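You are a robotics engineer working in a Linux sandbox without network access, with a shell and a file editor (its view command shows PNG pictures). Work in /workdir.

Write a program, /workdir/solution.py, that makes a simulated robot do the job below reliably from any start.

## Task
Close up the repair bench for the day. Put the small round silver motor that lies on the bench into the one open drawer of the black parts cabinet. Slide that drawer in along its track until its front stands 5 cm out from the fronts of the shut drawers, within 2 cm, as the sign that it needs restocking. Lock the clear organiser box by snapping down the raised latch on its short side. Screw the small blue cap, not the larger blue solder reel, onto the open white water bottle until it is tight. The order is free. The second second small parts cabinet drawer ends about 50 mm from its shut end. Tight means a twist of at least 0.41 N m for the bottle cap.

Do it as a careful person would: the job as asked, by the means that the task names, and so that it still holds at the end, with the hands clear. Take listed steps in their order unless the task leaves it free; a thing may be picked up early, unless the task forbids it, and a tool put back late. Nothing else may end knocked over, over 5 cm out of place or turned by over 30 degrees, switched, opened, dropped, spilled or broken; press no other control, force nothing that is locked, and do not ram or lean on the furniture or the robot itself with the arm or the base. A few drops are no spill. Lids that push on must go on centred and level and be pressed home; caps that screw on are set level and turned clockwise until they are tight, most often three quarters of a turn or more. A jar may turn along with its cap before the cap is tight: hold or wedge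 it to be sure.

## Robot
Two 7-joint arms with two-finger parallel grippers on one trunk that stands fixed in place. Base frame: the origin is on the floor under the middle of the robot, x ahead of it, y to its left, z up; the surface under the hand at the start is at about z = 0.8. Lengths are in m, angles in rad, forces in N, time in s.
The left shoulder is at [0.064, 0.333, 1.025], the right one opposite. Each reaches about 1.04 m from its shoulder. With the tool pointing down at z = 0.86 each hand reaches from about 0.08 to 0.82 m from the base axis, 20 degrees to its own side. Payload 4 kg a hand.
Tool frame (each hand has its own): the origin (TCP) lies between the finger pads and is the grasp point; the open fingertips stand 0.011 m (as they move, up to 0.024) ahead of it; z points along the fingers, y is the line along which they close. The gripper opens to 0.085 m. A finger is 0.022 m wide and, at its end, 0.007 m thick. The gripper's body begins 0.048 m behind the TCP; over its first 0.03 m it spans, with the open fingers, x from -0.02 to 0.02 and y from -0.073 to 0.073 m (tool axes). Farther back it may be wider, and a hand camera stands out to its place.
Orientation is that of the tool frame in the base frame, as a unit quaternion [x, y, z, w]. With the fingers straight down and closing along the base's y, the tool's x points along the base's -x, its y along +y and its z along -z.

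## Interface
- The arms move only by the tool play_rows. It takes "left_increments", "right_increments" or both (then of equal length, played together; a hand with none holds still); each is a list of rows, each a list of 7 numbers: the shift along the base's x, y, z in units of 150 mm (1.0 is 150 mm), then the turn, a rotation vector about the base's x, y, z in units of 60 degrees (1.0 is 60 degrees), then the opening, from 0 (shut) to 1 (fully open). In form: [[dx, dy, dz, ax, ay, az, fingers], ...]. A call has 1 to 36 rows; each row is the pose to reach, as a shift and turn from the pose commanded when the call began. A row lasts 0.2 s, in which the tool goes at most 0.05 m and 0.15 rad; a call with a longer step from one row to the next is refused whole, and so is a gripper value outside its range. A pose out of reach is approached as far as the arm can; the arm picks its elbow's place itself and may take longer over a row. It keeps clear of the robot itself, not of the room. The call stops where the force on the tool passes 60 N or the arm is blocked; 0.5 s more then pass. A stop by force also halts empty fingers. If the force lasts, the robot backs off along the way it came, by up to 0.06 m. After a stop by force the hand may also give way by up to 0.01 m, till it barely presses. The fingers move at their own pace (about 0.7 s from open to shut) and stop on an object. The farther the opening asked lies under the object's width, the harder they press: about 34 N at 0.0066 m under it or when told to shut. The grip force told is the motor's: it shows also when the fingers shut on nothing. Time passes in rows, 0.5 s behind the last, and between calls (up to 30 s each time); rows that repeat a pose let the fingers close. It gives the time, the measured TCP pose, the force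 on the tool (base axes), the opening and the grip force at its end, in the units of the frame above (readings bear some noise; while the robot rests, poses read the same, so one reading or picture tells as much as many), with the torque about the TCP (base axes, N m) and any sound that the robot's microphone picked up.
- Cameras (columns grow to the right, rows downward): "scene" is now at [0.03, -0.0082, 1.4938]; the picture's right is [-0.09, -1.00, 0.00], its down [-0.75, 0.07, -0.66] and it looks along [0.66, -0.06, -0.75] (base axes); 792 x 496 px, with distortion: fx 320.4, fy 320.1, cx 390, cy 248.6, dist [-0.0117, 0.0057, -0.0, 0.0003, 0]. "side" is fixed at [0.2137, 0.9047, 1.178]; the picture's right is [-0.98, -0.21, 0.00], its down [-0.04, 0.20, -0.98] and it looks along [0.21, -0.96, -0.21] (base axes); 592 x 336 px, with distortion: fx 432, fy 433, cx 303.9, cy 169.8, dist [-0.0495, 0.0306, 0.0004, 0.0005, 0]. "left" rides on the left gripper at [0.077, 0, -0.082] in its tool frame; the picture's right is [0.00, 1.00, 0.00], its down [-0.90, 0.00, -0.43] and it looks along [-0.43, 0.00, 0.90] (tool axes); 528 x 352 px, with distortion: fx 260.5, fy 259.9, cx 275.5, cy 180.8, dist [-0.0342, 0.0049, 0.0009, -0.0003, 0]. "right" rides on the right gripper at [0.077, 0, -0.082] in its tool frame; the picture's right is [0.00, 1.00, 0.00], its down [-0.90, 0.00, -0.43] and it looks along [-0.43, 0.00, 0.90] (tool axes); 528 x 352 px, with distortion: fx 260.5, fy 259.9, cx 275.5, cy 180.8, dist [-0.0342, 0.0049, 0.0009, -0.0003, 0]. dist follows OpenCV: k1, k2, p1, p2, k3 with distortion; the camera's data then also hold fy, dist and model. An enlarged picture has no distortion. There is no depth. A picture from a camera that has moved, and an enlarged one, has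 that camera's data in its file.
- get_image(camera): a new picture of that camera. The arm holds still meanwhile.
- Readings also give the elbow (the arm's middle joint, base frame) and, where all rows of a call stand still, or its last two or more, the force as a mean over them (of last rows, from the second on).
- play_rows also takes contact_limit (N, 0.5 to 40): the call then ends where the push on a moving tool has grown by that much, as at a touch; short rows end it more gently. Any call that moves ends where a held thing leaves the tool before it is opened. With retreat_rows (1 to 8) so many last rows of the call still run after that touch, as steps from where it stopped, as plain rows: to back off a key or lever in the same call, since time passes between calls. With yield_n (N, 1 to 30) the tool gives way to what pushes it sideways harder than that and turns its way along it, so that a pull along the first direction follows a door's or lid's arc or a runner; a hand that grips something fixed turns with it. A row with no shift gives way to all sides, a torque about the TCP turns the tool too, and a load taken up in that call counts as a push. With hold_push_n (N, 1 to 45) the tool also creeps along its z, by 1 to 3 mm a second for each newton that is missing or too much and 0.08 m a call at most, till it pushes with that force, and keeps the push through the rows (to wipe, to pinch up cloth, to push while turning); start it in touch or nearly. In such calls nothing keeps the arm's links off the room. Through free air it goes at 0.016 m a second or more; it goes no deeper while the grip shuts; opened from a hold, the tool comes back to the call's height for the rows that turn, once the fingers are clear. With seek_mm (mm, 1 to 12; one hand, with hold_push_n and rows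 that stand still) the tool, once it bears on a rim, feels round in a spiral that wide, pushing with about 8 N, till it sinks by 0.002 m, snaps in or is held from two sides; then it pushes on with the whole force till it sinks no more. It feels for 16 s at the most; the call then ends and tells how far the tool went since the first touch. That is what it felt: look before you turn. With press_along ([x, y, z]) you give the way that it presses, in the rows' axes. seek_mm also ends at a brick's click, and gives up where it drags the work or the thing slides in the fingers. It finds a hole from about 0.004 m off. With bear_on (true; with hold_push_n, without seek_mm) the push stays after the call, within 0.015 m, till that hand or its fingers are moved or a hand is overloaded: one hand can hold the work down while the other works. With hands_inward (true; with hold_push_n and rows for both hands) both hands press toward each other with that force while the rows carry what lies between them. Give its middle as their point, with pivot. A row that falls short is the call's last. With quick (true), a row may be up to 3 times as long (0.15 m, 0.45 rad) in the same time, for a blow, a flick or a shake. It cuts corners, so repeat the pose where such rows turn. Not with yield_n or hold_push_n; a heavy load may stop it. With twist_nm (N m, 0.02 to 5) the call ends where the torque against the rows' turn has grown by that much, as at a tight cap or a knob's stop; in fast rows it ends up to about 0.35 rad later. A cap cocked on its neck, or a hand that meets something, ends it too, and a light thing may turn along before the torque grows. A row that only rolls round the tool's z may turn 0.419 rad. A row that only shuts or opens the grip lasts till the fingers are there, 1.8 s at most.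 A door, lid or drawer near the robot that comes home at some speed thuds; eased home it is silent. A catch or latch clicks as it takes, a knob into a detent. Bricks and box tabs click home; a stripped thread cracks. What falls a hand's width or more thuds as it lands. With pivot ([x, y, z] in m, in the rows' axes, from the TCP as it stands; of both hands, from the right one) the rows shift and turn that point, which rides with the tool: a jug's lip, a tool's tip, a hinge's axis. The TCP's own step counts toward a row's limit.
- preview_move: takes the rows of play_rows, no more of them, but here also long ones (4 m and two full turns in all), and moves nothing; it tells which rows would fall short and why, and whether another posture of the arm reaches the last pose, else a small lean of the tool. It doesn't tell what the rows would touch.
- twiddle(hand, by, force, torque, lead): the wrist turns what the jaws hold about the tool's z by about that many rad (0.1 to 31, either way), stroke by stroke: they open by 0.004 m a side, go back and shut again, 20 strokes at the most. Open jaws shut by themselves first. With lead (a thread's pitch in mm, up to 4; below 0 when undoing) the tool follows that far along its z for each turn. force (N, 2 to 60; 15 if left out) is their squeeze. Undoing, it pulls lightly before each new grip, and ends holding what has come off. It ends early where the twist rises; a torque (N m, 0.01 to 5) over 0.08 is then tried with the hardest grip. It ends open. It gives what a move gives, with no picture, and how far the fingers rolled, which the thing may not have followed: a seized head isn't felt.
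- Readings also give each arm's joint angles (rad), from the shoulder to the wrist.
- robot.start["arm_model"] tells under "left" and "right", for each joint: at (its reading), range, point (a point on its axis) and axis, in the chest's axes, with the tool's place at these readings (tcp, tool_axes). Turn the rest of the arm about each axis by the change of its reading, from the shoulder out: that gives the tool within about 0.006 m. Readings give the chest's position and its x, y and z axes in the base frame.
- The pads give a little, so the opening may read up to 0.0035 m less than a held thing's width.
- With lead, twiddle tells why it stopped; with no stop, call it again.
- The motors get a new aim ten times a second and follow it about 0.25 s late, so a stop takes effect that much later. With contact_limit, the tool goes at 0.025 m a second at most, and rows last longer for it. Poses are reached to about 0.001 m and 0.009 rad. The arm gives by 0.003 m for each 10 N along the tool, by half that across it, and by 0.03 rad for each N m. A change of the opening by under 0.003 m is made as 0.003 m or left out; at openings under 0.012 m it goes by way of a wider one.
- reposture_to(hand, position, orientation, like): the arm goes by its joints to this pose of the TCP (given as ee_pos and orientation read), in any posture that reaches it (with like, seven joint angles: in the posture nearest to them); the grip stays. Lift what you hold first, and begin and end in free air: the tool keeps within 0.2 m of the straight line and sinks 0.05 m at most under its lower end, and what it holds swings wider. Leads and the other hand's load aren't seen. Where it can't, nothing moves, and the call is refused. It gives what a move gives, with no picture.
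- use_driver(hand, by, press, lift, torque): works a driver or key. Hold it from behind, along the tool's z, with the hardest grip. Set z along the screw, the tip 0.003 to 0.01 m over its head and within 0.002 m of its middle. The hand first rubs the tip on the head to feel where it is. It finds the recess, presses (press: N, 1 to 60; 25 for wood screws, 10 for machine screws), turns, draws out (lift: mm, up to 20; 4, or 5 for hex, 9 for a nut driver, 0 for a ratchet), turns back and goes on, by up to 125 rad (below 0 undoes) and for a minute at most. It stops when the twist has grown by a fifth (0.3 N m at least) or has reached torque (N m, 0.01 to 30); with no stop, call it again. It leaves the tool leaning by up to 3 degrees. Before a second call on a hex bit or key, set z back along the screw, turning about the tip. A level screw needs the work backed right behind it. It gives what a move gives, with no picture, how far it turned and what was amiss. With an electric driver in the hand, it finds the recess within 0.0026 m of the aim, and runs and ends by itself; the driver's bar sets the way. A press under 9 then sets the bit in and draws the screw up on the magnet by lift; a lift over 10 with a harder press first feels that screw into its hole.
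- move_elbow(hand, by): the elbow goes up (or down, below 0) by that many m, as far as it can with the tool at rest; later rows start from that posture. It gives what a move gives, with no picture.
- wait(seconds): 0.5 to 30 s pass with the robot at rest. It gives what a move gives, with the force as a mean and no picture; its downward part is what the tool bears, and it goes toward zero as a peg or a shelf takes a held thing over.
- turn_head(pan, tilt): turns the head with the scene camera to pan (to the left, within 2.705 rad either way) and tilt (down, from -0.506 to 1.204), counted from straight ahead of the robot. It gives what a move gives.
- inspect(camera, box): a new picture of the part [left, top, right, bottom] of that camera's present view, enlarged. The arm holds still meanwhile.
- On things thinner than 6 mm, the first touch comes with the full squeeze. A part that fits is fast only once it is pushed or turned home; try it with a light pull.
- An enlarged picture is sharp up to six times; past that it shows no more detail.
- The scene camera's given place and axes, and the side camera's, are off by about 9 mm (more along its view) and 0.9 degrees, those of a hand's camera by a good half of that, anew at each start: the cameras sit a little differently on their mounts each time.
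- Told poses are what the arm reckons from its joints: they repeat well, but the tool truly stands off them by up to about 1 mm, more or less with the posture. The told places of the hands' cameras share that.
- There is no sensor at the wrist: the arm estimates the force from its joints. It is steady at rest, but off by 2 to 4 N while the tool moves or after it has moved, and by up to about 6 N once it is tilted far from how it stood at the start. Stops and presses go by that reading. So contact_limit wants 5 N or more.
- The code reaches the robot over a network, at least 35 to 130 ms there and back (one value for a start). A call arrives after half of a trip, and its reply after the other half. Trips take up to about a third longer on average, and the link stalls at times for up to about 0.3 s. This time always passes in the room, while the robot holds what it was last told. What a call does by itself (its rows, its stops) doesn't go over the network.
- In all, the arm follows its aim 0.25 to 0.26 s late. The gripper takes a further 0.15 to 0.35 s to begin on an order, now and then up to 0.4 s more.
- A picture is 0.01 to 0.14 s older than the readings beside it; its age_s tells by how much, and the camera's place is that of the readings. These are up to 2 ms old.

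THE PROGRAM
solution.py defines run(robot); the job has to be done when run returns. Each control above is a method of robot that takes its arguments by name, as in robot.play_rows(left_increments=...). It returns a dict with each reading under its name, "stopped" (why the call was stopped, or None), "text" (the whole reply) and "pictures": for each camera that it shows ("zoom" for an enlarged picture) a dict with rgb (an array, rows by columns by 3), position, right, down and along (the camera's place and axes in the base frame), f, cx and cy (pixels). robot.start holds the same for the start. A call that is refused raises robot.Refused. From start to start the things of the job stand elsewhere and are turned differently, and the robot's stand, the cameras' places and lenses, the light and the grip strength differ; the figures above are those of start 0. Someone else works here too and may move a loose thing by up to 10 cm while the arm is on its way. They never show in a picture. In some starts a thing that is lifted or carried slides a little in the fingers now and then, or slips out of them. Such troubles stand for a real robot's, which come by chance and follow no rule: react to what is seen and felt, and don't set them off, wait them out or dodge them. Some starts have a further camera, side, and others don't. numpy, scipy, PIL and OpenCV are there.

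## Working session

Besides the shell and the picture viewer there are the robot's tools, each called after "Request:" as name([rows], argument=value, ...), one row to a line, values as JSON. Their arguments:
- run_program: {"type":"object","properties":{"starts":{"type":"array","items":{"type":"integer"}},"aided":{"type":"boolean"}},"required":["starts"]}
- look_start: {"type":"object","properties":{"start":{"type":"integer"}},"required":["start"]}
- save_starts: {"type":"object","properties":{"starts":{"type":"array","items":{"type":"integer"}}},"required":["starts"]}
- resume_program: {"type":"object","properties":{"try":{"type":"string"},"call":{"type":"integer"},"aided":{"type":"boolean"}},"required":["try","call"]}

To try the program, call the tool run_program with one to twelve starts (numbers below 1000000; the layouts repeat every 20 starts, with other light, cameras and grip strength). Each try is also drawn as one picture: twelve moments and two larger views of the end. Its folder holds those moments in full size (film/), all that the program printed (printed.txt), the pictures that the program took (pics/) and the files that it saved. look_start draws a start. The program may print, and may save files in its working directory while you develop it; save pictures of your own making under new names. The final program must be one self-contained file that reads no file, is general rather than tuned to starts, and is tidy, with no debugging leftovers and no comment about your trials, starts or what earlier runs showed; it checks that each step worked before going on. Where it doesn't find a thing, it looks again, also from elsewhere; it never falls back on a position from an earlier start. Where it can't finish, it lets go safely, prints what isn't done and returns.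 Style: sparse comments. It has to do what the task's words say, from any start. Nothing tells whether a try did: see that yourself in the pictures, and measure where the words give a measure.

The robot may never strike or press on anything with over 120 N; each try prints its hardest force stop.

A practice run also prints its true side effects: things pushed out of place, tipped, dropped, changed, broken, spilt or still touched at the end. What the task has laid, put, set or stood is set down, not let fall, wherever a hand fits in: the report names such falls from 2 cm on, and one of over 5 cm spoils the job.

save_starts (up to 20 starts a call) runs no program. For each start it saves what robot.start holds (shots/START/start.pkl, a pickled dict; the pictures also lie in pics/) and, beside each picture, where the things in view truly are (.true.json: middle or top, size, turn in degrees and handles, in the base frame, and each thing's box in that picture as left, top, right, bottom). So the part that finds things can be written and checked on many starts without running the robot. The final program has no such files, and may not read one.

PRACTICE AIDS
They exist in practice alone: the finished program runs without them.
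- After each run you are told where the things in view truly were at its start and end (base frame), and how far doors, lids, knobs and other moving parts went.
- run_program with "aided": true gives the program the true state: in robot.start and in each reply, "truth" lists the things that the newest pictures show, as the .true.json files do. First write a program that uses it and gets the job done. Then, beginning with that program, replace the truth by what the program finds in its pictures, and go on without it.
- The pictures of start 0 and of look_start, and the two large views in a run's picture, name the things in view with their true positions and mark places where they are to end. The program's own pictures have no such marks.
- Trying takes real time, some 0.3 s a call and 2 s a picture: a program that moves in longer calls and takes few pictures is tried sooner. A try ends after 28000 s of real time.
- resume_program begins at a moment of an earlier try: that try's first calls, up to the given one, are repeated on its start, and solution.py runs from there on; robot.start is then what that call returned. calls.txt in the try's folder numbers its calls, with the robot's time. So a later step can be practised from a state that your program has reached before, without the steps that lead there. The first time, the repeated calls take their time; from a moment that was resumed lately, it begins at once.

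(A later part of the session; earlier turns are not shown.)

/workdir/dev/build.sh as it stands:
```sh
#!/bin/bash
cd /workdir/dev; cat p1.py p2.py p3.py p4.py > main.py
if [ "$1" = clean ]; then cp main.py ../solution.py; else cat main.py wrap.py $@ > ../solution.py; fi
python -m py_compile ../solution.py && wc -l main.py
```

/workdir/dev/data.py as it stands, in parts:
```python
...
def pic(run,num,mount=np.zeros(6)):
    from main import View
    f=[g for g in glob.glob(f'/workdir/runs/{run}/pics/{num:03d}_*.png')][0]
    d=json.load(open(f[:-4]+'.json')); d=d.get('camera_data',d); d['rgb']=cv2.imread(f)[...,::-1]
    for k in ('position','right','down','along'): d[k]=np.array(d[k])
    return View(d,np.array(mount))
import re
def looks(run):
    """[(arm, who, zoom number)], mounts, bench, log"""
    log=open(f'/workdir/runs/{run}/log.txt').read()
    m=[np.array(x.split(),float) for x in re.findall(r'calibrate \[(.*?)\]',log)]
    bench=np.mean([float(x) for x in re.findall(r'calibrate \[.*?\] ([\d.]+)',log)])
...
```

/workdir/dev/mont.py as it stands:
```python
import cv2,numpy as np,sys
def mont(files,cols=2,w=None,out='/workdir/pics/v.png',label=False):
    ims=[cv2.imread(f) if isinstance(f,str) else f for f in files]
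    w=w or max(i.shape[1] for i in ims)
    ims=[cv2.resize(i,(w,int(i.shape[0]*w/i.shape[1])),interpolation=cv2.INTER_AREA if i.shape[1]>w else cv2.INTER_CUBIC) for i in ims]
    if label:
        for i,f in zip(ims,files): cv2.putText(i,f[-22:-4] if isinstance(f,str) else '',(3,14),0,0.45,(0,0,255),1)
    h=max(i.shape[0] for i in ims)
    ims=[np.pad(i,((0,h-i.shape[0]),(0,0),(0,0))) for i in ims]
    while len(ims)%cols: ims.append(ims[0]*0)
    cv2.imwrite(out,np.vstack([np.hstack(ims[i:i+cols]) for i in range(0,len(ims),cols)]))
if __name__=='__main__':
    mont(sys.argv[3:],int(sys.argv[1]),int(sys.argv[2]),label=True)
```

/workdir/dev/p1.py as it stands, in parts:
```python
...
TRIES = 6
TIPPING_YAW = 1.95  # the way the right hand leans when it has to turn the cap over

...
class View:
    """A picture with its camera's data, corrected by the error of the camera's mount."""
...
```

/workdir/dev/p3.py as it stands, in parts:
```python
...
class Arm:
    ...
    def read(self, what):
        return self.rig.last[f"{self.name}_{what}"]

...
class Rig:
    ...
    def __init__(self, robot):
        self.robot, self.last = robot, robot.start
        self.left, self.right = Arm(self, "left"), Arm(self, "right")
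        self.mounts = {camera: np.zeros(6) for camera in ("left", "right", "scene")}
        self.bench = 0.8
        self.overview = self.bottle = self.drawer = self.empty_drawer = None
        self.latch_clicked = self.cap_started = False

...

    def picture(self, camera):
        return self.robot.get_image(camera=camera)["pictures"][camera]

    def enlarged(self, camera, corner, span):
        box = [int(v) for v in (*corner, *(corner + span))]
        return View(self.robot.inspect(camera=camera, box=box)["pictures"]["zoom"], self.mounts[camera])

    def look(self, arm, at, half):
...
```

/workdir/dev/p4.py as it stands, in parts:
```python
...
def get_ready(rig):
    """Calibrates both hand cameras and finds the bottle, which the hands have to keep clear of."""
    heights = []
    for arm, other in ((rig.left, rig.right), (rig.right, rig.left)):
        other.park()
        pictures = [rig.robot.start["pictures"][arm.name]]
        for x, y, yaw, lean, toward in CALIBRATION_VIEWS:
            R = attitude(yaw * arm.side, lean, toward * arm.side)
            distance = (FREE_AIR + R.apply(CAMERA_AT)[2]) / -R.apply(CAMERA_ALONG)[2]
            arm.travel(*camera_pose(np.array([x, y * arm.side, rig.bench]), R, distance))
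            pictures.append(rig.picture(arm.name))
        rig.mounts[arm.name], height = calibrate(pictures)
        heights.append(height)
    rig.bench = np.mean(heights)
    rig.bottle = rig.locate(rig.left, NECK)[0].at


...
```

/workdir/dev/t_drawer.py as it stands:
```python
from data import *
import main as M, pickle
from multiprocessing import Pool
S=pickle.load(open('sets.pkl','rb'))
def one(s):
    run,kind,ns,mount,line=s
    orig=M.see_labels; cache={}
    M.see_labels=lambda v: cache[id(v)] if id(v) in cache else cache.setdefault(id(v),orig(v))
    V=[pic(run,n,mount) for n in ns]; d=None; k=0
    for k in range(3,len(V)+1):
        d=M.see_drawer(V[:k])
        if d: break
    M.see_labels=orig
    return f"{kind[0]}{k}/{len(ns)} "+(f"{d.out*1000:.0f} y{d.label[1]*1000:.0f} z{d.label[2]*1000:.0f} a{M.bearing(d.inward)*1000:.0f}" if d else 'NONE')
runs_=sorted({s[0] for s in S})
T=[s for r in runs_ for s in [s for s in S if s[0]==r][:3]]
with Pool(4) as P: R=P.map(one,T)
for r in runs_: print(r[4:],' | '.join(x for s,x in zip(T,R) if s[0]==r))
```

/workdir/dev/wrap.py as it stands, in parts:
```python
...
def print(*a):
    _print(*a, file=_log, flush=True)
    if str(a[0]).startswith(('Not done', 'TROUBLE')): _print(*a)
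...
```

Request:
save_starts(starts=[500,501,502,503,504,505,506,507,508,509,510,511,512,513,514,515,516,517,518,519])

```text
shots/500: start.pkl, pics/000_scene.true.json, pics/000_right.true.json, pics/000_left.true.json, pics/000_side.true.json
shots/501: start.pkl, pics/000_scene.true.json, pics/000_right.true.json, pics/000_left.true.json, pics/000_side.true.json
shots/502: start.pkl, pics/000_scene.true.json, pics/000_right.true.json, pics/000_left.true.json, pics/000_side.true.json
shots/503: start.pkl, pics/000_scene.true.json, pics/000_right.true.json, pics/000_left.true.json, pics/000_side.true.json
shots/504: start.pkl, pics/000_scene.true.json, pics/000_right.true.json, pics/000_left.true.json, pics/000_side.true.json
shots/505: start.pkl, pics/000_scene.true.json, pics/000_right.true.json, pics/000_left.true.json, pics/000_side.true.json
shots/506: start.pkl, pics/000_scene.true.json, pics/000_right.true.json, pics/000_left.true.json, pics/000_side.true.json
shots/507: start.pkl, pics/000_scene.true.json, pics/000_right.true.json, pics/000_left.true.json, pics/000_side.true.json
shots/508: start.pkl, pics/000_scene.true.json, pics/000_right.true.json, pics/000_left.true.json, pics/000_side.true.json
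shots/509: start.pkl, pics/000_scene.true.json, pics/000_right.true.json, pics/000_left.true.json, pics/000_side.true.json
shots/510: start.pkl, pics/000_scene.true.json, pics/000_right.true.json, pics/000_left.true.json, pics/000_side.true.json
shots/511: start.pkl, pics/000_scene.true.json, pics/000_right.true.json, pics/000_left.true.json, pics/000_side.true.json
shots/512: start.pkl, pics/000_scene.true.json, pics/000_right.true.json, pics/000_left.true.json, pics/000_side.true.json
shots/513: start.pkl, pics/000_scene.true.json, pics/000_right.true.json, pics/000_left.true.json, pics/000_side.true.json
shots/514: start.pkl, pics/000_scene.true.json, pics/000_right.true.json, pics/000_left.true.json, pics/000_side.true.json
shots/515: start.pkl, pics/000_scene.true.json, pics/000_right.true.json, pics/000_left.true.json, pics/000_side.true.json
shots/516: start.pkl, pics/000_scene.true.json, pics/000_right.true.json, pics/000_left.true.json, pics/000_side.true.json
shots/517: start.pkl, pics/000_scene.true.json, pics/000_right.true.json, pics/000_left.true.json, pics/000_side.true.json
shots/518: start.pkl, pics/000_scene.true.json, pics/000_right.true.json, pics/000_left.true.json, pics/000_side.true.json
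shots/519: start.pkl, pics/000_scene.true.json, pics/000_right.true.json, pics/000_left.true.json, pics/000_side.true.json
```

Request:
save_starts(starts=[520,521,522,523,524,525,526,527,528,529,530,531,532,533,534,535,536,537,538,539])

```text
shots/520: start.pkl, pics/000_scene.true.json, pics/000_right.true.json, pics/000_left.true.json, pics/000_side.true.json
shots/521: start.pkl, pics/000_scene.true.json, pics/000_right.true.json, pics/000_left.true.json, pics/000_side.true.json
shots/522: start.pkl, pics/000_scene.true.json, pics/000_right.true.json, pics/000_left.true.json, pics/000_side.true.json
shots/523: start.pkl, pics/000_scene.true.json, pics/000_right.true.json, pics/000_left.true.json, pics/000_side.true.json
shots/524: start.pkl, pics/000_scene.true.json, pics/000_right.true.json, pics/000_left.true.json, pics/000_side.true.json
shots/525: start.pkl, pics/000_scene.true.json, pics/000_right.true.json, pics/000_left.true.json, pics/000_side.true.json
shots/526: start.pkl, pics/000_scene.true.json, pics/000_right.true.json, pics/000_left.true.json, pics/000_side.true.json
shots/527: start.pkl, pics/000_scene.true.json, pics/000_right.true.json, pics/000_left.true.json, pics/000_side.true.json
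shots/528: start.pkl, pics/000_scene.true.json, pics/000_right.true.json, pics/000_left.true.json, pics/000_side.true.json
shots/529: start.pkl, pics/000_scene.true.json, pics/000_right.true.json, pics/000_left.true.json, pics/000_side.true.json
shots/530: start.pkl, pics/000_scene.true.json, pics/000_right.true.json, pics/000_left.true.json, pics/000_side.true.json
shots/531: start.pkl, pics/000_scene.true.json, pics/000_right.true.json, pics/000_left.true.json, pics/000_side.true.json
shots/532: start.pkl, pics/000_scene.true.json, pics/000_right.true.json, pics/000_left.true.json, pics/000_side.true.json
shots/533: start.pkl, pics/000_scene.true.json, pics/000_right.true.json, pics/000_left.true.json, pics/000_side.true.json
shots/534: start.pkl, pics/000_scene.true.json, pics/000_right.true.json, pics/000_left.true.json, pics/000_side.true.json
shots/535: start.pkl, pics/000_scene.true.json, pics/000_right.true.json, pics/000_left.true.json, pics/000_side.true.json
shots/536: start.pkl, pics/000_scene.true.json, pics/000_right.true.json, pics/000_left.true.json, pics/000_side.true.json
shots/537: start.pkl, pics/000_scene.true.json, pics/000_right.true.json, pics/000_left.true.json, pics/000_side.true.json
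shots/538: start.pkl, pics/000_scene.true.json, pics/000_right.true.json, pics/000_left.true.json, pics/000_side.true.json
shots/539: start.pkl, pics/000_scene.true.json, pics/000_right.true.json, pics/000_left.true.json, pics/000_side.true.json
```

Request:
save_starts(starts=[540,541,542,543,544,545,546,547,548,549,550,551,552,553,554,555,556,557,558,559])

```text
shots/540: start.pkl, pics/000_scene.true.json, pics/000_right.true.json, pics/000_left.true.json, pics/000_side.true.json
shots/541: start.pkl, pics/000_scene.true.json, pics/000_right.true.json, pics/000_left.true.json, pics/000_side.true.json
shots/542: start.pkl, pics/000_scene.true.json, pics/000_right.true.json, pics/000_left.true.json, pics/000_side.true.json
shots/543: start.pkl, pics/000_scene.true.json, pics/000_right.true.json, pics/000_left.true.json, pics/000_side.true.json
shots/544: start.pkl, pics/000_scene.true.json, pics/000_right.true.json, pics/000_left.true.json, pics/000_side.true.json
shots/545: start.pkl, pics/000_scene.true.json, pics/000_right.true.json, pics/000_left.true.json, pics/000_side.true.json
shots/546: start.pkl, pics/000_scene.true.json, pics/000_right.true.json, pics/000_left.true.json, pics/000_side.true.json
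shots/547: start.pkl, pics/000_scene.true.json, pics/000_right.true.json, pics/000_left.true.json, pics/000_side.true.json
shots/548: start.pkl, pics/000_scene.true.json, pics/000_right.true.json, pics/000_left.true.json, pics/000_side.true.json
shots/549: start.pkl, pics/000_scene.true.json, pics/000_right.true.json, pics/000_left.true.json, pics/000_side.true.json
shots/550: start.pkl, pics/000_scene.true.json, pics/000_right.true.json, pics/000_left.true.json, pics/000_side.true.json
shots/551: start.pkl, pics/000_scene.true.json, pics/000_right.true.json, pics/000_left.true.json, pics/000_side.true.json
shots/552: start.pkl, pics/000_scene.true.json, pics/000_right.true.json, pics/000_left.true.json, pics/000_side.true.json
shots/553: start.pkl, pics/000_scene.true.json, pics/000_right.true.json, pics/000_left.true.json, pics/000_side.true.json
shots/554: start.pkl, pics/000_scene.true.json, pics/000_right.true.json, pics/000_left.true.json, pics/000_side.true.json
shots/555: start.pkl, pics/000_scene.true.json, pics/000_right.true.json, pics/000_left.true.json, pics/000_side.true.json
shots/556: start.pkl, pics/000_scene.true.json, pics/000_right.true.json, pics/000_left.true.json, pics/000_side.true.json
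shots/557: start.pkl, pics/000_scene.true.json, pics/000_right.true.json, pics/000_left.true.json, pics/000_side.true.json
shots/558: start.pkl, pics/000_scene.true.json, pics/000_right.true.json, pics/000_left.true.json, pics/000_side.true.json
shots/559: start.pkl, pics/000_scene.true.json, pics/000_right.true.json, pics/000_left.true.json, pics/000_side.true.json
```

Request:
save_starts(starts=[560,561,562,563,564,565,566,567,568,569,570,571,572,573,574,575,576,577,578,579])

```text
shots/560: start.pkl, pics/000_scene.true.json, pics/000_right.true.json, pics/000_left.true.json, pics/000_side.true.json
shots/561: start.pkl, pics/000_scene.true.json, pics/000_right.true.json, pics/000_left.true.json, pics/000_side.true.json
shots/562: start.pkl, pics/000_scene.true.json, pics/000_right.true.json, pics/000_left.true.json, pics/000_side.true.json
shots/563: start.pkl, pics/000_scene.true.json, pics/000_right.true.json, pics/000_left.true.json, pics/000_side.true.json
shots/564: start.pkl, pics/000_scene.true.json, pics/000_right.true.json, pics/000_left.true.json, pics/000_side.true.json
shots/565: start.pkl, pics/000_scene.true.json, pics/000_right.true.json, pics/000_left.true.json, pics/000_side.true.json
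shots/566: start.pkl, pics/000_scene.true.json, pics/000_right.true.json, pics/000_left.true.json, pics/000_side.true.json
shots/567: start.pkl, pics/000_scene.true.json, pics/000_right.true.json, pics/000_left.true.json, pics/000_side.true.json
shots/568: start.pkl, pics/000_scene.true.json, pics/000_right.true.json, pics/000_left.true.json, pics/000_side.true.json
shots/569: start.pkl, pics/000_scene.true.json, pics/000_right.true.json, pics/000_left.true.json, pics/000_side.true.json
shots/570: start.pkl, pics/000_scene.true.json, pics/000_right.true.json, pics/000_left.true.json, pics/000_side.true.json
shots/571: start.pkl, pics/000_scene.true.json, pics/000_right.true.json, pics/000_left.true.json, pics/000_side.true.json
shots/572: start.pkl, pics/000_scene.true.json, pics/000_right.true.json, pics/000_left.true.json, pics/000_side.true.json
shots/573: start.pkl, pics/000_scene.true.json, pics/000_right.true.json, pics/000_left.true.json, pics/000_side.true.json
shots/574: start.pkl, pics/000_scene.true.json, pics/000_right.true.json, pics/000_left.true.json, pics/000_side.true.json
shots/575: start.pkl, pics/000_scene.true.json, pics/000_right.true.json, pics/000_left.true.json, pics/000_side.true.json
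shots/576: start.pkl, pics/000_scene.true.json, pics/000_right.true.json, pics/000_left.true.json, pics/000_side.true.json
shots/577: start.pkl, pics/000_scene.true.json, pics/000_right.true.json, pics/000_left.true.json, pics/000_side.true.json
shots/578: start.pkl, pics/000_scene.true.json, pics/000_right.true.json, pics/000_left.true.json, pics/000_side.true.json
shots/579: start.pkl, pics/000_scene.true.json, pics/000_right.true.json, pics/000_left.true.json, pics/000_side.true.json
```

Request:
save_starts(starts=[580,581,582,583,584,585,586,587,588,589,590,591,592,593,594,595,596,597,598,599])

```text
shots/580: start.pkl, pics/000_scene.true.json, pics/000_right.true.json, pics/000_left.true.json, pics/000_side.true.json
shots/581: start.pkl, pics/000_scene.true.json, pics/000_right.true.json, pics/000_left.true.json, pics/000_side.true.json
shots/582: start.pkl, pics/000_scene.true.json, pics/000_right.true.json, pics/000_left.true.json, pics/000_side.true.json
shots/583: start.pkl, pics/000_scene.true.json, pics/000_right.true.json, pics/000_left.true.json, pics/000_side.true.json
shots/584: start.pkl, pics/000_scene.true.json, pics/000_right.true.json, pics/000_left.true.json, pics/000_side.true.json
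shots/585: start.pkl, pics/000_scene.true.json, pics/000_right.true.json, pics/000_left.true.json, pics/000_side.true.json
shots/586: start.pkl, pics/000_scene.true.json, pics/000_right.true.json, pics/000_left.true.json, pics/000_side.true.json
shots/587: start.pkl, pics/000_scene.true.json, pics/000_right.true.json, pics/000_left.true.json, pics/000_side.true.json
shots/588: start.pkl, pics/000_scene.true.json, pics/000_right.true.json, pics/000_left.true.json, pics/000_side.true.json
shots/589: start.pkl, pics/000_scene.true.json, pics/000_right.true.json, pics/000_left.true.json, pics/000_side.true.json
shots/590: start.pkl, pics/000_scene.true.json, pics/000_right.true.json, pics/000_left.true.json, pics/000_side.true.json
shots/591: start.pkl, pics/000_scene.true.json, pics/000_right.true.json, pics/000_left.true.json, pics/000_side.true.json
shots/592: start.pkl, pics/000_scene.true.json, pics/000_right.true.json, pics/000_left.true.json, pics/000_side.true.json
shots/593: start.pkl, pics/000_scene.true.json, pics/000_right.true.json, pics/000_left.true.json, pics/000_side.true.json
shots/594: start.pkl, pics/000_scene.true.json, pics/000_right.true.json, pics/000_left.true.json, pics/000_side.true.json
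shots/595: start.pkl, pics/000_scene.true.json, pics/000_right.true.json, pics/000_left.true.json, pics/000_side.true.json
shots/596: start.pkl, pics/000_scene.true.json, pics/000_right.true.json, pics/000_left.true.json, pics/000_side.true.json
shots/597: start.pkl, pics/000_scene.true.json, pics/000_right.true.json, pics/000_left.true.json, pics/000_side.true.json
shots/598: start.pkl, pics/000_scene.true.json, pics/000_right.true.json, pics/000_left.true.json, pics/000_side.true.json
shots/599: start.pkl, pics/000_scene.true.json, pics/000_right.true.json, pics/000_left.true.json, pics/000_side.true.json
```

```bash
cd /workdir/dev; cat > t_cams.py <<'E'
from data import *
rows=[]
for d in sorted(glob.glob('/workdir/shots/*'),key=lambda s:int(s.split('/')[-1])):
    k=int(d.split('/')[-1])
    for cam in ('left','right','scene'):
        im=cv2.imread(f'{d}/pics/000_{cam}.png')[...,::-1].astype(np.float32)
        g=im.mean(2); med=np.median(im.reshape(-1,3),axis=0)
        lap=cv2.Laplacian(g,cv2.CV_32F)
        noise=np.median(np.abs(cv2.Laplacian(im[...,0]-im[...,1],cv2.CV_32F)))/np.median(g)*100
        sharp=np.percentile(np.abs(cv2.Laplacian(cv2.GaussianBlur(g,None,0.6),cv2.CV_32F)),99.5)/np.percentile(np.abs(cv2.Laplacian(cv2.GaussianBlur(g,None,2),cv2.CV_32F)),99.5)
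        rows.append((k,cam,np.median(g),np.log(med[0]/med[2])*100,np.log(med[1]/np.sqrt(med[0]*med[2]))*100,noise,sharp,(im.max(2)>250).mean()*100))
names=['bright','R/B','G','noise','sharp','sat']
for cam in ('left','right','scene'):
    R=[r for r in rows if r[1]==cam]
    for i,n in enumerate(names):
        S=sorted(R,key=lambda r:r[2+i])
        print(cam,n,'med %.1f'%S[len(S)//2][2+i],'low',[(r[0],round(float(r[2+i]),1)) for r in S[:4]],'high',[(r[0],round(float(r[2+i]),1)) for r in S[-4:]])
E
timeout 300 python t_cams.py
```

```text
left bright med 127.3 low [(531, 90.3), (527, 96.0), (508, 105.7), (545, 106.0)] high [(521, 151.0), (15, 156.3), (550, 160.0), (573, 182.7)]
left R/B med 15.8 low [(533, -12.7), (583, -1.6), (531, -1.1), (530, 0.0)] high [(534, 30.5), (548, 31.0), (536, 33.8), (551, 38.4)]
left G med 2.5 low [(8, -1.3), (572, -0.9), (591, -0.3), (18, -0.3)] high [(511, 5.0), (509, 5.0), (10, 5.2), (518, 5.5)]
left noise med 1.6 low [(555, 0.7), (549, 0.9), (573, 1.1), (550, 1.2)] high [(502, 2.6), (569, 2.6), (557, 2.7), (527, 3.1)]
left sharp med 6.1 low [(500, 3.2), (555, 3.4), (512, 3.5), (5, 3.6)] high [(528, 9.1), (521, 9.2), (588, 9.4), (516, 10.1)]
left sat med 0.0 low [(0, 0.0), (3, 0.0), (8, 0.0), (9, 0.0)] high [(537, 1.8), (7, 2.0), (15, 2.1), (573, 4.0)]
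right bright med 134.3 low [(566, 102.0), (508, 110.0), (5, 111.7), (531, 111.7)] high [(598, 157.0), (576, 158.7), (565, 162.7), (504, 164.7)]
right R/B med 14.3 low [(583, -4.1), (0, -2.3), (503, -0.8), (519, -0.8)] high [(579, 27.8), (534, 28.1), (566, 31.1), (548, 31.3)]
right G med 2.5 low [(576, -1.0), (12, -0.9), (540, -0.7), (546, -0.6)] high [(545, 4.6), (581, 4.6), (566, 5.6), (564, 5.6)]
right noise med 1.5 low [(504, 1.2), (565, 1.2), (598, 1.3), (14, 1.3)] high [(9, 2.5), (528, 2.5), (591, 2.6), (566, 2.9)]
right sharp med 5.1 low [(538, 3.0), (586, 3.2), (547, 3.2), (542, 3.3)] high [(504, 7.7), (568, 7.7), (517, 8.0), (18, 8.2)]
right sat med 0.0 low [(1, 0.0), (2, 0.0), (5, 0.0), (6, 0.0)] high [(14, 2.5), (565, 2.8), (576, 3.0), (504, 3.1)]
scene bright med 136.7 low [(548, 111.3), (13, 116.0), (526, 116.3), (595, 117.3)] high [(588, 167.0), (17, 178.0), (530, 203.7), (536, 214.3)]
scene R/B med 12.1 low [(583, -11.4), (17, -8.0), (503, -5.2), (505, -3.7)] high [(564, 25.4), (511, 25.9), (534, 28.0), (569, 64.9)]
scene G med 2.1 low [(569, -4.2), (550, -0.8), (540, -0.7), (511, -0.4)] high [(536, 4.8), (10, 4.8), (543, 5.3), (509, 6.0)]
scene noise med 1.6 low [(597, 0.7), (538, 0.7), (519, 0.7), (0, 0.7)] high [(592, 2.4), (515, 2.4), (10, 2.5), (584, 2.5)]
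scene sharp med 6.5 low [(561, 4.8), (15, 4.9), (503, 4.9), (572, 5.0)] high [(508, 8.0), (565, 8.0), (570, 8.0), (504, 8.4)]
scene sat med 2.0 low [(10, 0.0), (13, 0.0), (509, 0.0), (526, 0.0)] high [(569, 12.2), (17, 17.6), (530, 23.3), (536, 37.7)]
```

```bash
cd /workdir; python dev/mont.py 3 528 shots/536/pics/000_scene.png shots/569/pics/000_scene.png shots/583/pics/000_scene.png shots/533/pics/000_left.png shots/551/pics/000_left.png shots/573/pics/000_left.png shots/531/pics/000_left.png shots/500/pics/000_left.png shots/538/pics/000_right.png
```

```text
(no output)
```

View /workdir/pics/v.png

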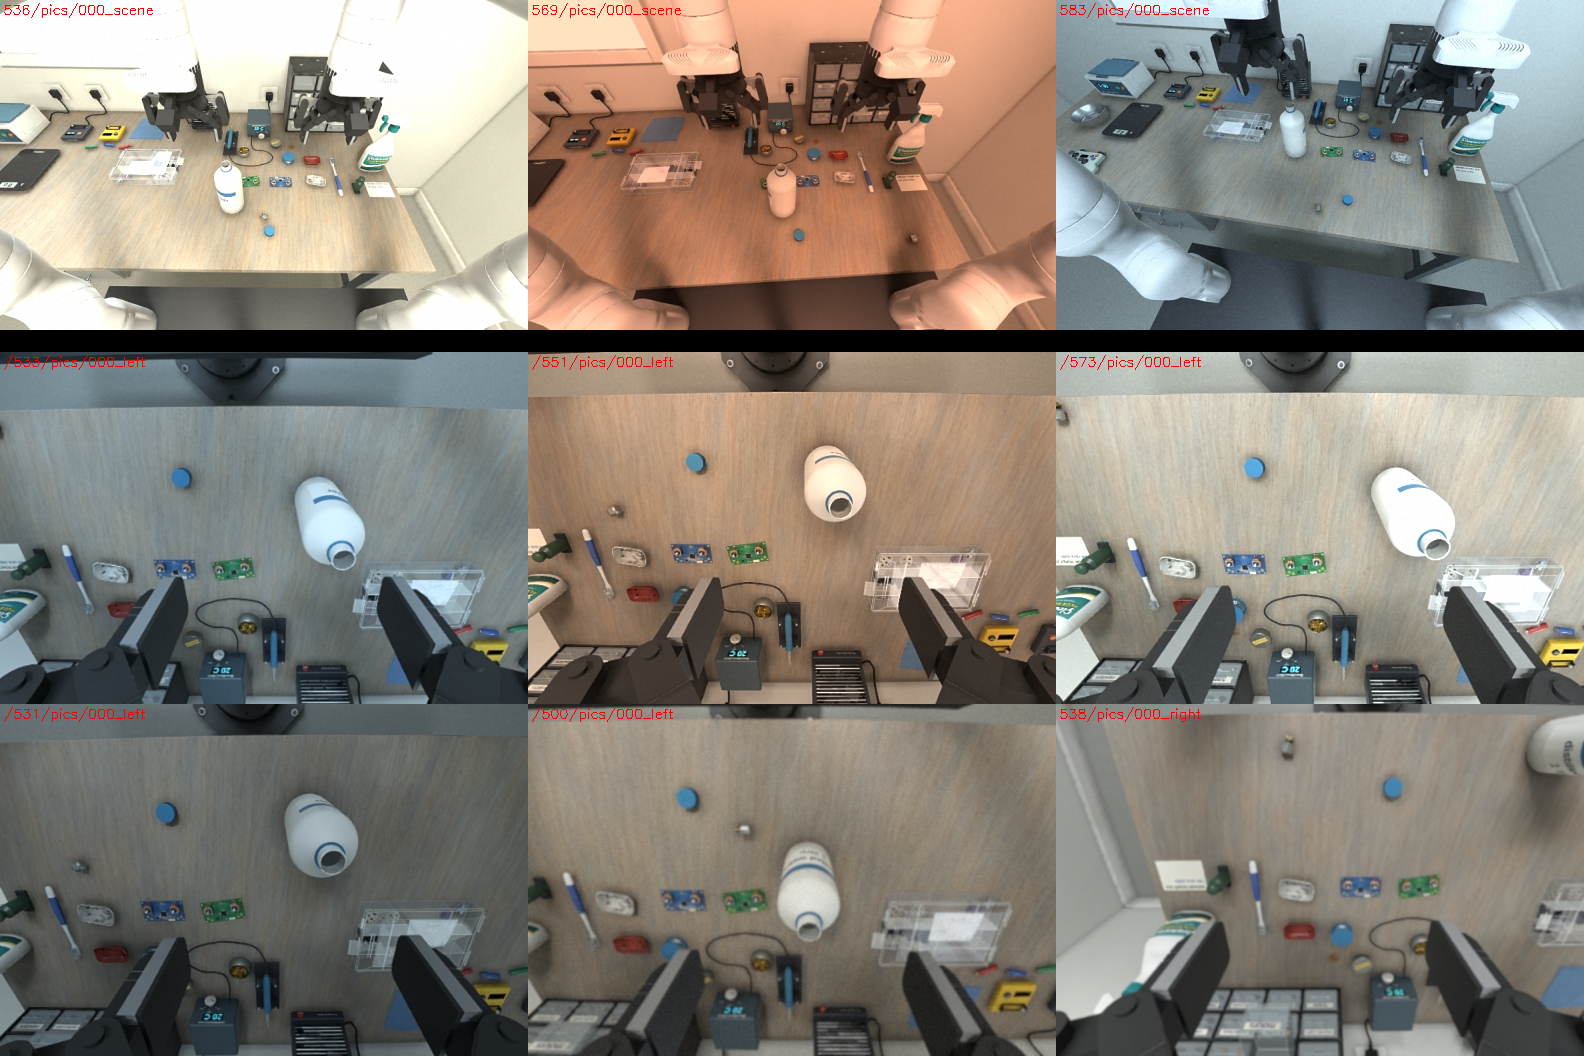

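```bash
cd /workdir/dev; python - <<'E'
from data import *
for cam in ('left','right','scene'):
    m=np.array([np.median(cv2.imread(f)[...,::-1],axis=(0,1)) for f in glob.glob(f'/workdir/shots/*/pics/000_{cam}.png')])
    print(cam,np.median(m,axis=0))
# how well does the start picture's median tell the median of the calibration pictures?
for run in sorted(glob.glob('/workdir/runs/03[57]_*')):
    o=[]
    for cam in ('left','right'):
        fs=sorted(glob.glob(f'{run}/pics/*_{cam}.png'))[:6]
        m=np.array([np.median(cv2.imread(f)[...,::-1],axis=(0,1)) for f in fs])
        r=np.log(m[0]/np.median(m[1:],axis=0)); o+= [r.mean()*100,(r[0]-r[2])*100]
    print(run[14:],np.round(o))
E
cat wrap.py | head -80
```

```text
left [136.5 128.5 116. ]
right [143.5 136.5 124. ]
scene [143. 139. 129.]
035_start108 [ 4.  1. 19. -2.]
035_start109 [ 3.  1. 12.  0.]
035_start110 [ 6.  2. 12.  0.]
035_start111 [ 2. -0.  6. -1.]
035_start112 [-1. -2. 12. -1.]
035_start113 [-1. -1.  7. -2.]
035_start114 [ 8.  1.  9. -0.]
035_start116 [ 4.  0. 14. -3.]
035_start117 [11.  0. 16. -3.]
035_start118 [-3.  3. 13.  3.]
035_start119 [-2. -1. 10. -4.]
035_start124 [ 6.  1. 14. -2.]
037_start200 [-6.  1. 15.  1.]
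037_start201 [-1.  2.  4.  1.]
037_start202 [-3. -2.  8. -4.]
037_start203 [ 8. -1. 14. -3.]
037_start204 [ 8. -0. 16.  2.]
037_start205 [ 8.  1. 11.  0.]
037_start206 [ 4.  2. 16. -1.]
037_start207 [-5. -1. 19. -2.]
037_start208 [14.  1. 14.  1.]
037_start209 [12. -1. 14.  2.]


# ======== development logging
import traceback as _tb
np.set_printoptions(precision=4, suppress=True, linewidth=200)
_T = {}
_log = open('log.txt', 'w')
_print = print
def print(*a):
    _print(*a, file=_log, flush=True)
    if str(a[0]).startswith(('Not done', 'TROUBLE')): _print(*a)
def _note(r):
    for t in r.get("truth") or []: _T[t["name"]] = t
    return r
_call = Rig.call
_n = [0]
def _lcall(self, name, **kw):
    r = _call(self, name, **kw); _n[0] += 1
    h = kw.get("hand") or ("right" if "right_increments" in kw else "left")
    opts = {k: v for k, v in kw.items() if k in ("contact_limit", "hold_push_n", "twist_nm", "seek_mm")}
    if opts or r["stopped"] or r.get("heard") or name == "wait" or globals().get("VERBOSE"):
        print(f"   t={r['time']:.0f} {name[:5]} {h[0]} {opts} p={np.array(r[h+'_ee_pos'])} w={r[h+'_gripper_width']} F={r[h+'_wrist_force']} Tz={r[h+'_wrist_torque'][2]} q7={r[h+'_joint angles'][6]}", r.get("heard") or "", (r["stopped"] or "")[:90])
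    return r
Rig.call = _lcall
def _wrap(owner, name, show):
    f = owner[name] if isinstance(owner, dict) else getattr(owner, name)
    def g(*a, **k):
        r = f(*a, **k); s = show(r, a, k)
        if s: print("  ", name, s)
        return r
    g.__name__ = name
    owner.__setitem__(name, g) if isinstance(owner, dict) else setattr(owner, name, g)
_G = globals()
_enl = Rig.enlarged
_k = [0]
def _look(self, arm, at, half, _f=Rig.look):
    r = _f(self, arm, at, half); print("   look", arm.name, _tb.extract_stack()[-2].name, "t=%.1f" % self.last["time"]); return r
Rig.look = _look
_match = Plan.match
_last = [None]
def _lmatch(self, *a, **k):
    _last[0] = _match(self, *a, **k); return _last[0]
Plan.match = _lmatch
_better = better
def better(*f):
    _last[0] = _better(*f); return _last[0]
_wrap(Rig, "spot", lambda r, a, k: f"{a[1].name} {_last[0].score:.2f} {_last[0].at} yaw {_last[0].yaw and round(_last[0].yaw, 2)}" + ("" if r else " NO"))
_wrap(Rig, "clear_place", lambda r, a, k: f"{r}")
_wrap(_G, "cap_in_hand", lambda r, a, k: f"{r*1000} moved {(r-a[1])*1000}")
_wrap(_G, "is_upright", lambda r, a, k: f"{r}")
_wrap(_G, "turn_cap", lambda r, a, k: f"twist {r:.2f}")
_wrap(_G, "motor_in_drawer", lambda r, a, k: f"{r} {_last[0].score:.2f}")
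_wrap(_G, "see_latch", lambda r, a, k: f"{_last[0].score:.2f} {_last[0].at}")
_wrap(_G, "fit_circle", lambda r, a, k: f"{r} guess {a[1]}")
_wrap(_G, "see_cabinet", lambda r, a, k: f"{r}")
_wrap(_G, "see_drawer", lambda r, a, k: f"{r}")
_wrap(_G, "calibrate", lambda r, a, k: f"{r[0]} {r[1]:.4f}")
_wrap(Rig, "roomiest", lambda r, a, k: f"{r[0]} z {r[1].apply(UP)} x {r[1].apply([1,0,0])} gap {a[0].clearance(*r, a[3]):.3f}")
_attempt = attempt
def attempt(rig, step, what):
    def logged(rig):
        print("STEP", step.__name__, "t=%.0f" % rig.last["time"])
        try: return step(rig)
        except Exception as t:
            print("TROUBLE", t, [f"{f.name}:{f.lineno}" for f in _tb.extract_tb(t.__traceback__)][1:]); raise
    logged.__name__ = step.__name__
    return _attempt(rig, logged, what)
```

```bash
cd /workdir/dev; python - <<'E'
def sub(f,a,b):
    s=open(f).read(); assert s.count(a)==1,(f,a,s.count(a)); open(f,'w').write(s.replace(a,b))
sub('p1.py','''TIPPING_YAW = 1.95''','''BENCH_RGB = np.array([140, 133, 120])  # the bench's colour in a picture that is well exposed and has no cast
TIPPING_YAW = 1.95''')
sub('p3.py','''        self.bench = 0.8
''','''        self.gains = {camera: BENCH_RGB / np.median(robot.start["pictures"][camera]["rgb"], axis=(0, 1))
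                      for camera in self.mounts}
        self.bench = 0.8
''')
sub('p3.py','''    def picture(self, camera):
        return self.robot.get_image(camera=camera)["pictures"][camera]
''','''    def balanced(self, camera, data):
        """A picture without its camera's own brightness and cast; what is burnt out stays colourless."""
        gains = self.gains[camera]
        return {**data, "rgb": np.minimum(data["rgb"] * gains, 255 * min(1, *gains)).round().astype(np.uint8)}

    def picture(self, camera):
        return self.balanced(camera, self.robot.get_image(camera=camera)["pictures"][camera])
''')
sub('p3.py','''        return View(self.robot.inspect(camera=camera, box=box)["pictures"]["zoom"], self.mounts[camera])
''','''        zoom = self.robot.inspect(camera=camera, box=box)["pictures"]["zoom"]
        return View(self.balanced(camera, zoom), self.mounts[camera])
''')
sub('p4.py','''pictures = [rig.robot.start["pictures"][arm.name]]''','''pictures = [rig.balanced(arm.name, rig.robot.start["pictures"][arm.name])]''')
sub('data.py','''    for k in ('position','right','down','along'): d[k]=np.array(d[k])
''','''    for k in ('position','right','down','along'): d[k]=np.array(d[k])
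    if not os.environ.get('RAW'):
        cam=[c for n,c in sorted((int(g.split('/')[-1].split('_')[0]),g.split('_')[-1][:-4]) for g in glob.glob(f'/workdir/runs/{run}/pics/*.png')) if n<=num and c!='zoom'][-1]
        sim=np.array(eval(os.environ.get('SIM','1,1,1')))
        g=np.array([140,133,120])/np.median(np.minimum(cv2.imread(f'/workdir/runs/{run}/pics/000_{cam}.png')[...,::-1]*sim,255),axis=(0,1))
        d['rgb']=np.minimum(np.minimum(d['rgb']*sim,255).round()*g,255*min(1,*g)).round().astype(np.uint8)
''')
E
cd ..; ./build.sh; cd dev; timeout 200 python t_202.py 037_start202 112 116 121 125 130 134 138 143 147; RAW=1 timeout 280 python t_drawer.py > /tmp/a.txt; timeout 280 python t_drawer.py > /tmp/b.txt; grep -c NONE /tmp/a.txt /tmp/b.txt; wc -l /tmp/a.txt;  paste -d'\n' /tmp/a.txt /tmp/b.txt | grep -B1 -A1 NONE | cut -c1-150 | head -70
```

```text
[8, 12, 9, 8, 9, 8, 10, 10, 9]
[[ 878.7  -127.7   932.38]
 [ 883.25 -322.79 1004.79]
 [ 884.1  -420.63 1005.29]
 [ 883.31 -420.82  931.84]
 [ 880.63 -323.27  933.05]
 [ 868.55 -136.05 1014.75]
 [ 756.85 -225.74 1004.83]
 [ 884.2  -421.93  854.95]
 [ 880.47 -323.98  857.74]
 [ 875.52 -323.98  865.43]
 [ 880.85 -132.27 1002.81]
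 [ 866.03 -130.76  946.96]
 [ 859.05 -326.15  887.58]
 [ 747.98 -233.77 1015.27]]
Drawer(label=array([ 0.76, -0.23,  1.  ]), inward=array([ 1.  ,  0.01, -0.  ]), out=np.float64(0.12322790498262388))
/tmp/a.txt:5
/tmp/b.txt:4
35 /tmp/a.txt
start41 c4/5 124 y-231 z1003 a8 | f3/3 125 y-231 z1005 a-6 | f3/3 51 y-231 z1004 a-1
start42 c3/3 NONE | f3/3 125 y-230 z1005 a1 | f3/3 126 y-230 z1004 a2
start42 c3/3 NONE | f3/3 125 y-230 z1005 a1 | f3/3 125 y-230 z1004 a3
start41 c4/4 124 y-231 z1003 a2 | f3/3 124 y-232 z1004 a1 | f4/4 49 y-232 z1004 a-4
--
start53 c4/4 123 y-231 z1001 a3 | f3/3 125 y-231 z1003 a2 | f3/3 50 y-231 z1003 a-2
start54 c4/4 123 y-281 z1003 a5 | f3/3 124 y-282 z1004 a3 | f3/3 NONE
start54 c4/4 123 y-281 z1003 a6 | f3/3 124 y-282 z1004 a3 | f3/3 NONE
start29 c3/3 125 y-280 z1006 a4 | f3/3 125 y-280 z1006 a4 | f3/3 52 y-281 z1006 a1
--
start101 c4/4 127 y-233 z1006 a12 | f3/3 124 y-232 z1004 a0 | f3/3 52 y-231 z1004 a1
start102 c4/4 127 y-230 z1004 a-15 | f5/5 NONE | c4/4 127 y-230 z1003 a-21
start102 c4/4 126 y-230 z1003 a-12 | f5/5 NONE | c4/4 126 y-230 z1003 a-18
start103 c4/4 NONE | f3/3 124 y-282 z1004 a-7 | f3/3 51 y-282 z1004 a0
start103 c4/4 127 y-281 z1005 a-5 | f3/3 124 y-282 z1004 a-7 | f3/3 51 y-282 z1004 a-0
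--
start104 c3/3 125 y-283 z1006 a-4 | f3/3 124 y-283 z1006 a-1 | f3/3 52 y-283 z1005 a-5
start95 c4/4 NONE | f3/3 125 y-280 z1005 a2 | f3/3 49 y-280 z1004 a1
start95 c4/4 NONE | f3/3 125 y-280 z1005 a2 | f3/3 50 y-280 z1004 a1bash: ./build.sh: No such file or directory
```

```bash
cd /workdir/dev; ./build.sh; tail -30 wrap.py; cat stats.py
```

```text
1231 main.py
Rig.look = _look
_match = Plan.match
_last = [None]
def _lmatch(self, *a, **k):
    _last[0] = _match(self, *a, **k); return _last[0]
Plan.match = _lmatch
_better = better
def better(*f):
    _last[0] = _better(*f); return _last[0]
_wrap(Rig, "spot", lambda r, a, k: f"{a[1].name} {_last[0].score:.2f} {_last[0].at} yaw {_last[0].yaw and round(_last[0].yaw, 2)}" + ("" if r else " NO"))
_wrap(Rig, "clear_place", lambda r, a, k: f"{r}")
_wrap(_G, "cap_in_hand", lambda r, a, k: f"{r*1000} moved {(r-a[1])*1000}")
_wrap(_G, "is_upright", lambda r, a, k: f"{r}")
_wrap(_G, "turn_cap", lambda r, a, k: f"twist {r:.2f}")
_wrap(_G, "motor_in_drawer", lambda r, a, k: f"{r} {_last[0].score:.2f}")
_wrap(_G, "see_latch", lambda r, a, k: f"{_last[0].score:.2f} {_last[0].at}")
_wrap(_G, "fit_circle", lambda r, a, k: f"{r} guess {a[1]}")
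_wrap(_G, "see_cabinet", lambda r, a, k: f"{r}")
_wrap(_G, "see_drawer", lambda r, a, k: f"{r}")
_wrap(_G, "calibrate", lambda r, a, k: f"{r[0]} {r[1]:.4f}")
_wrap(Rig, "roomiest", lambda r, a, k: f"{r[0]} z {r[1].apply(UP)} x {r[1].apply([1,0,0])} gap {a[0].clearance(*r, a[3]):.3f}")
_attempt = attempt
def attempt(rig, step, what):
    def logged(rig):
        print("STEP", step.__name__, "t=%.0f" % rig.last["time"])
        try: return step(rig)
        except Exception as t:
            print("TROUBLE", t, [f"{f.name}:{f.lineno}" for f in _tb.extract_tb(t.__traceback__)][1:]); raise
    logged.__name__ = step.__name__
    return _attempt(rig, logged, what)
import sys,glob,re
for f in sorted(sum([glob.glob(f'/workdir/runs/{p}/log.txt') for p in sys.argv[1:]],[])):
    t=open(f).read()
    def over(name): # first score after an overhead look
        return ' '.join(x for x in re.findall(r'locate t=[\d.]+\n(?:   spot bottle.*\n)??   spot '+name+r' ([\d.]+)[^\n]*[^O]\n',t))
    print(f.split('/')[-2][4:],'neck',over("bottle's neck")[:4],'box',over('organiser box'),'latch',' '.join(re.findall(r'see_latch ([\d.]+)',t)),'motor',over('motor'),'cap',over('cap'),'in',' '.join(re.findall(r'motor_in_drawer \w+ ([\d.]+)',t)),'tw',' '.join(re.findall(r'turn_cap twist ([-\d.]+)',t)),'seek',t.count('seek_mm'),'T',t.count('TROUBLE'))
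```

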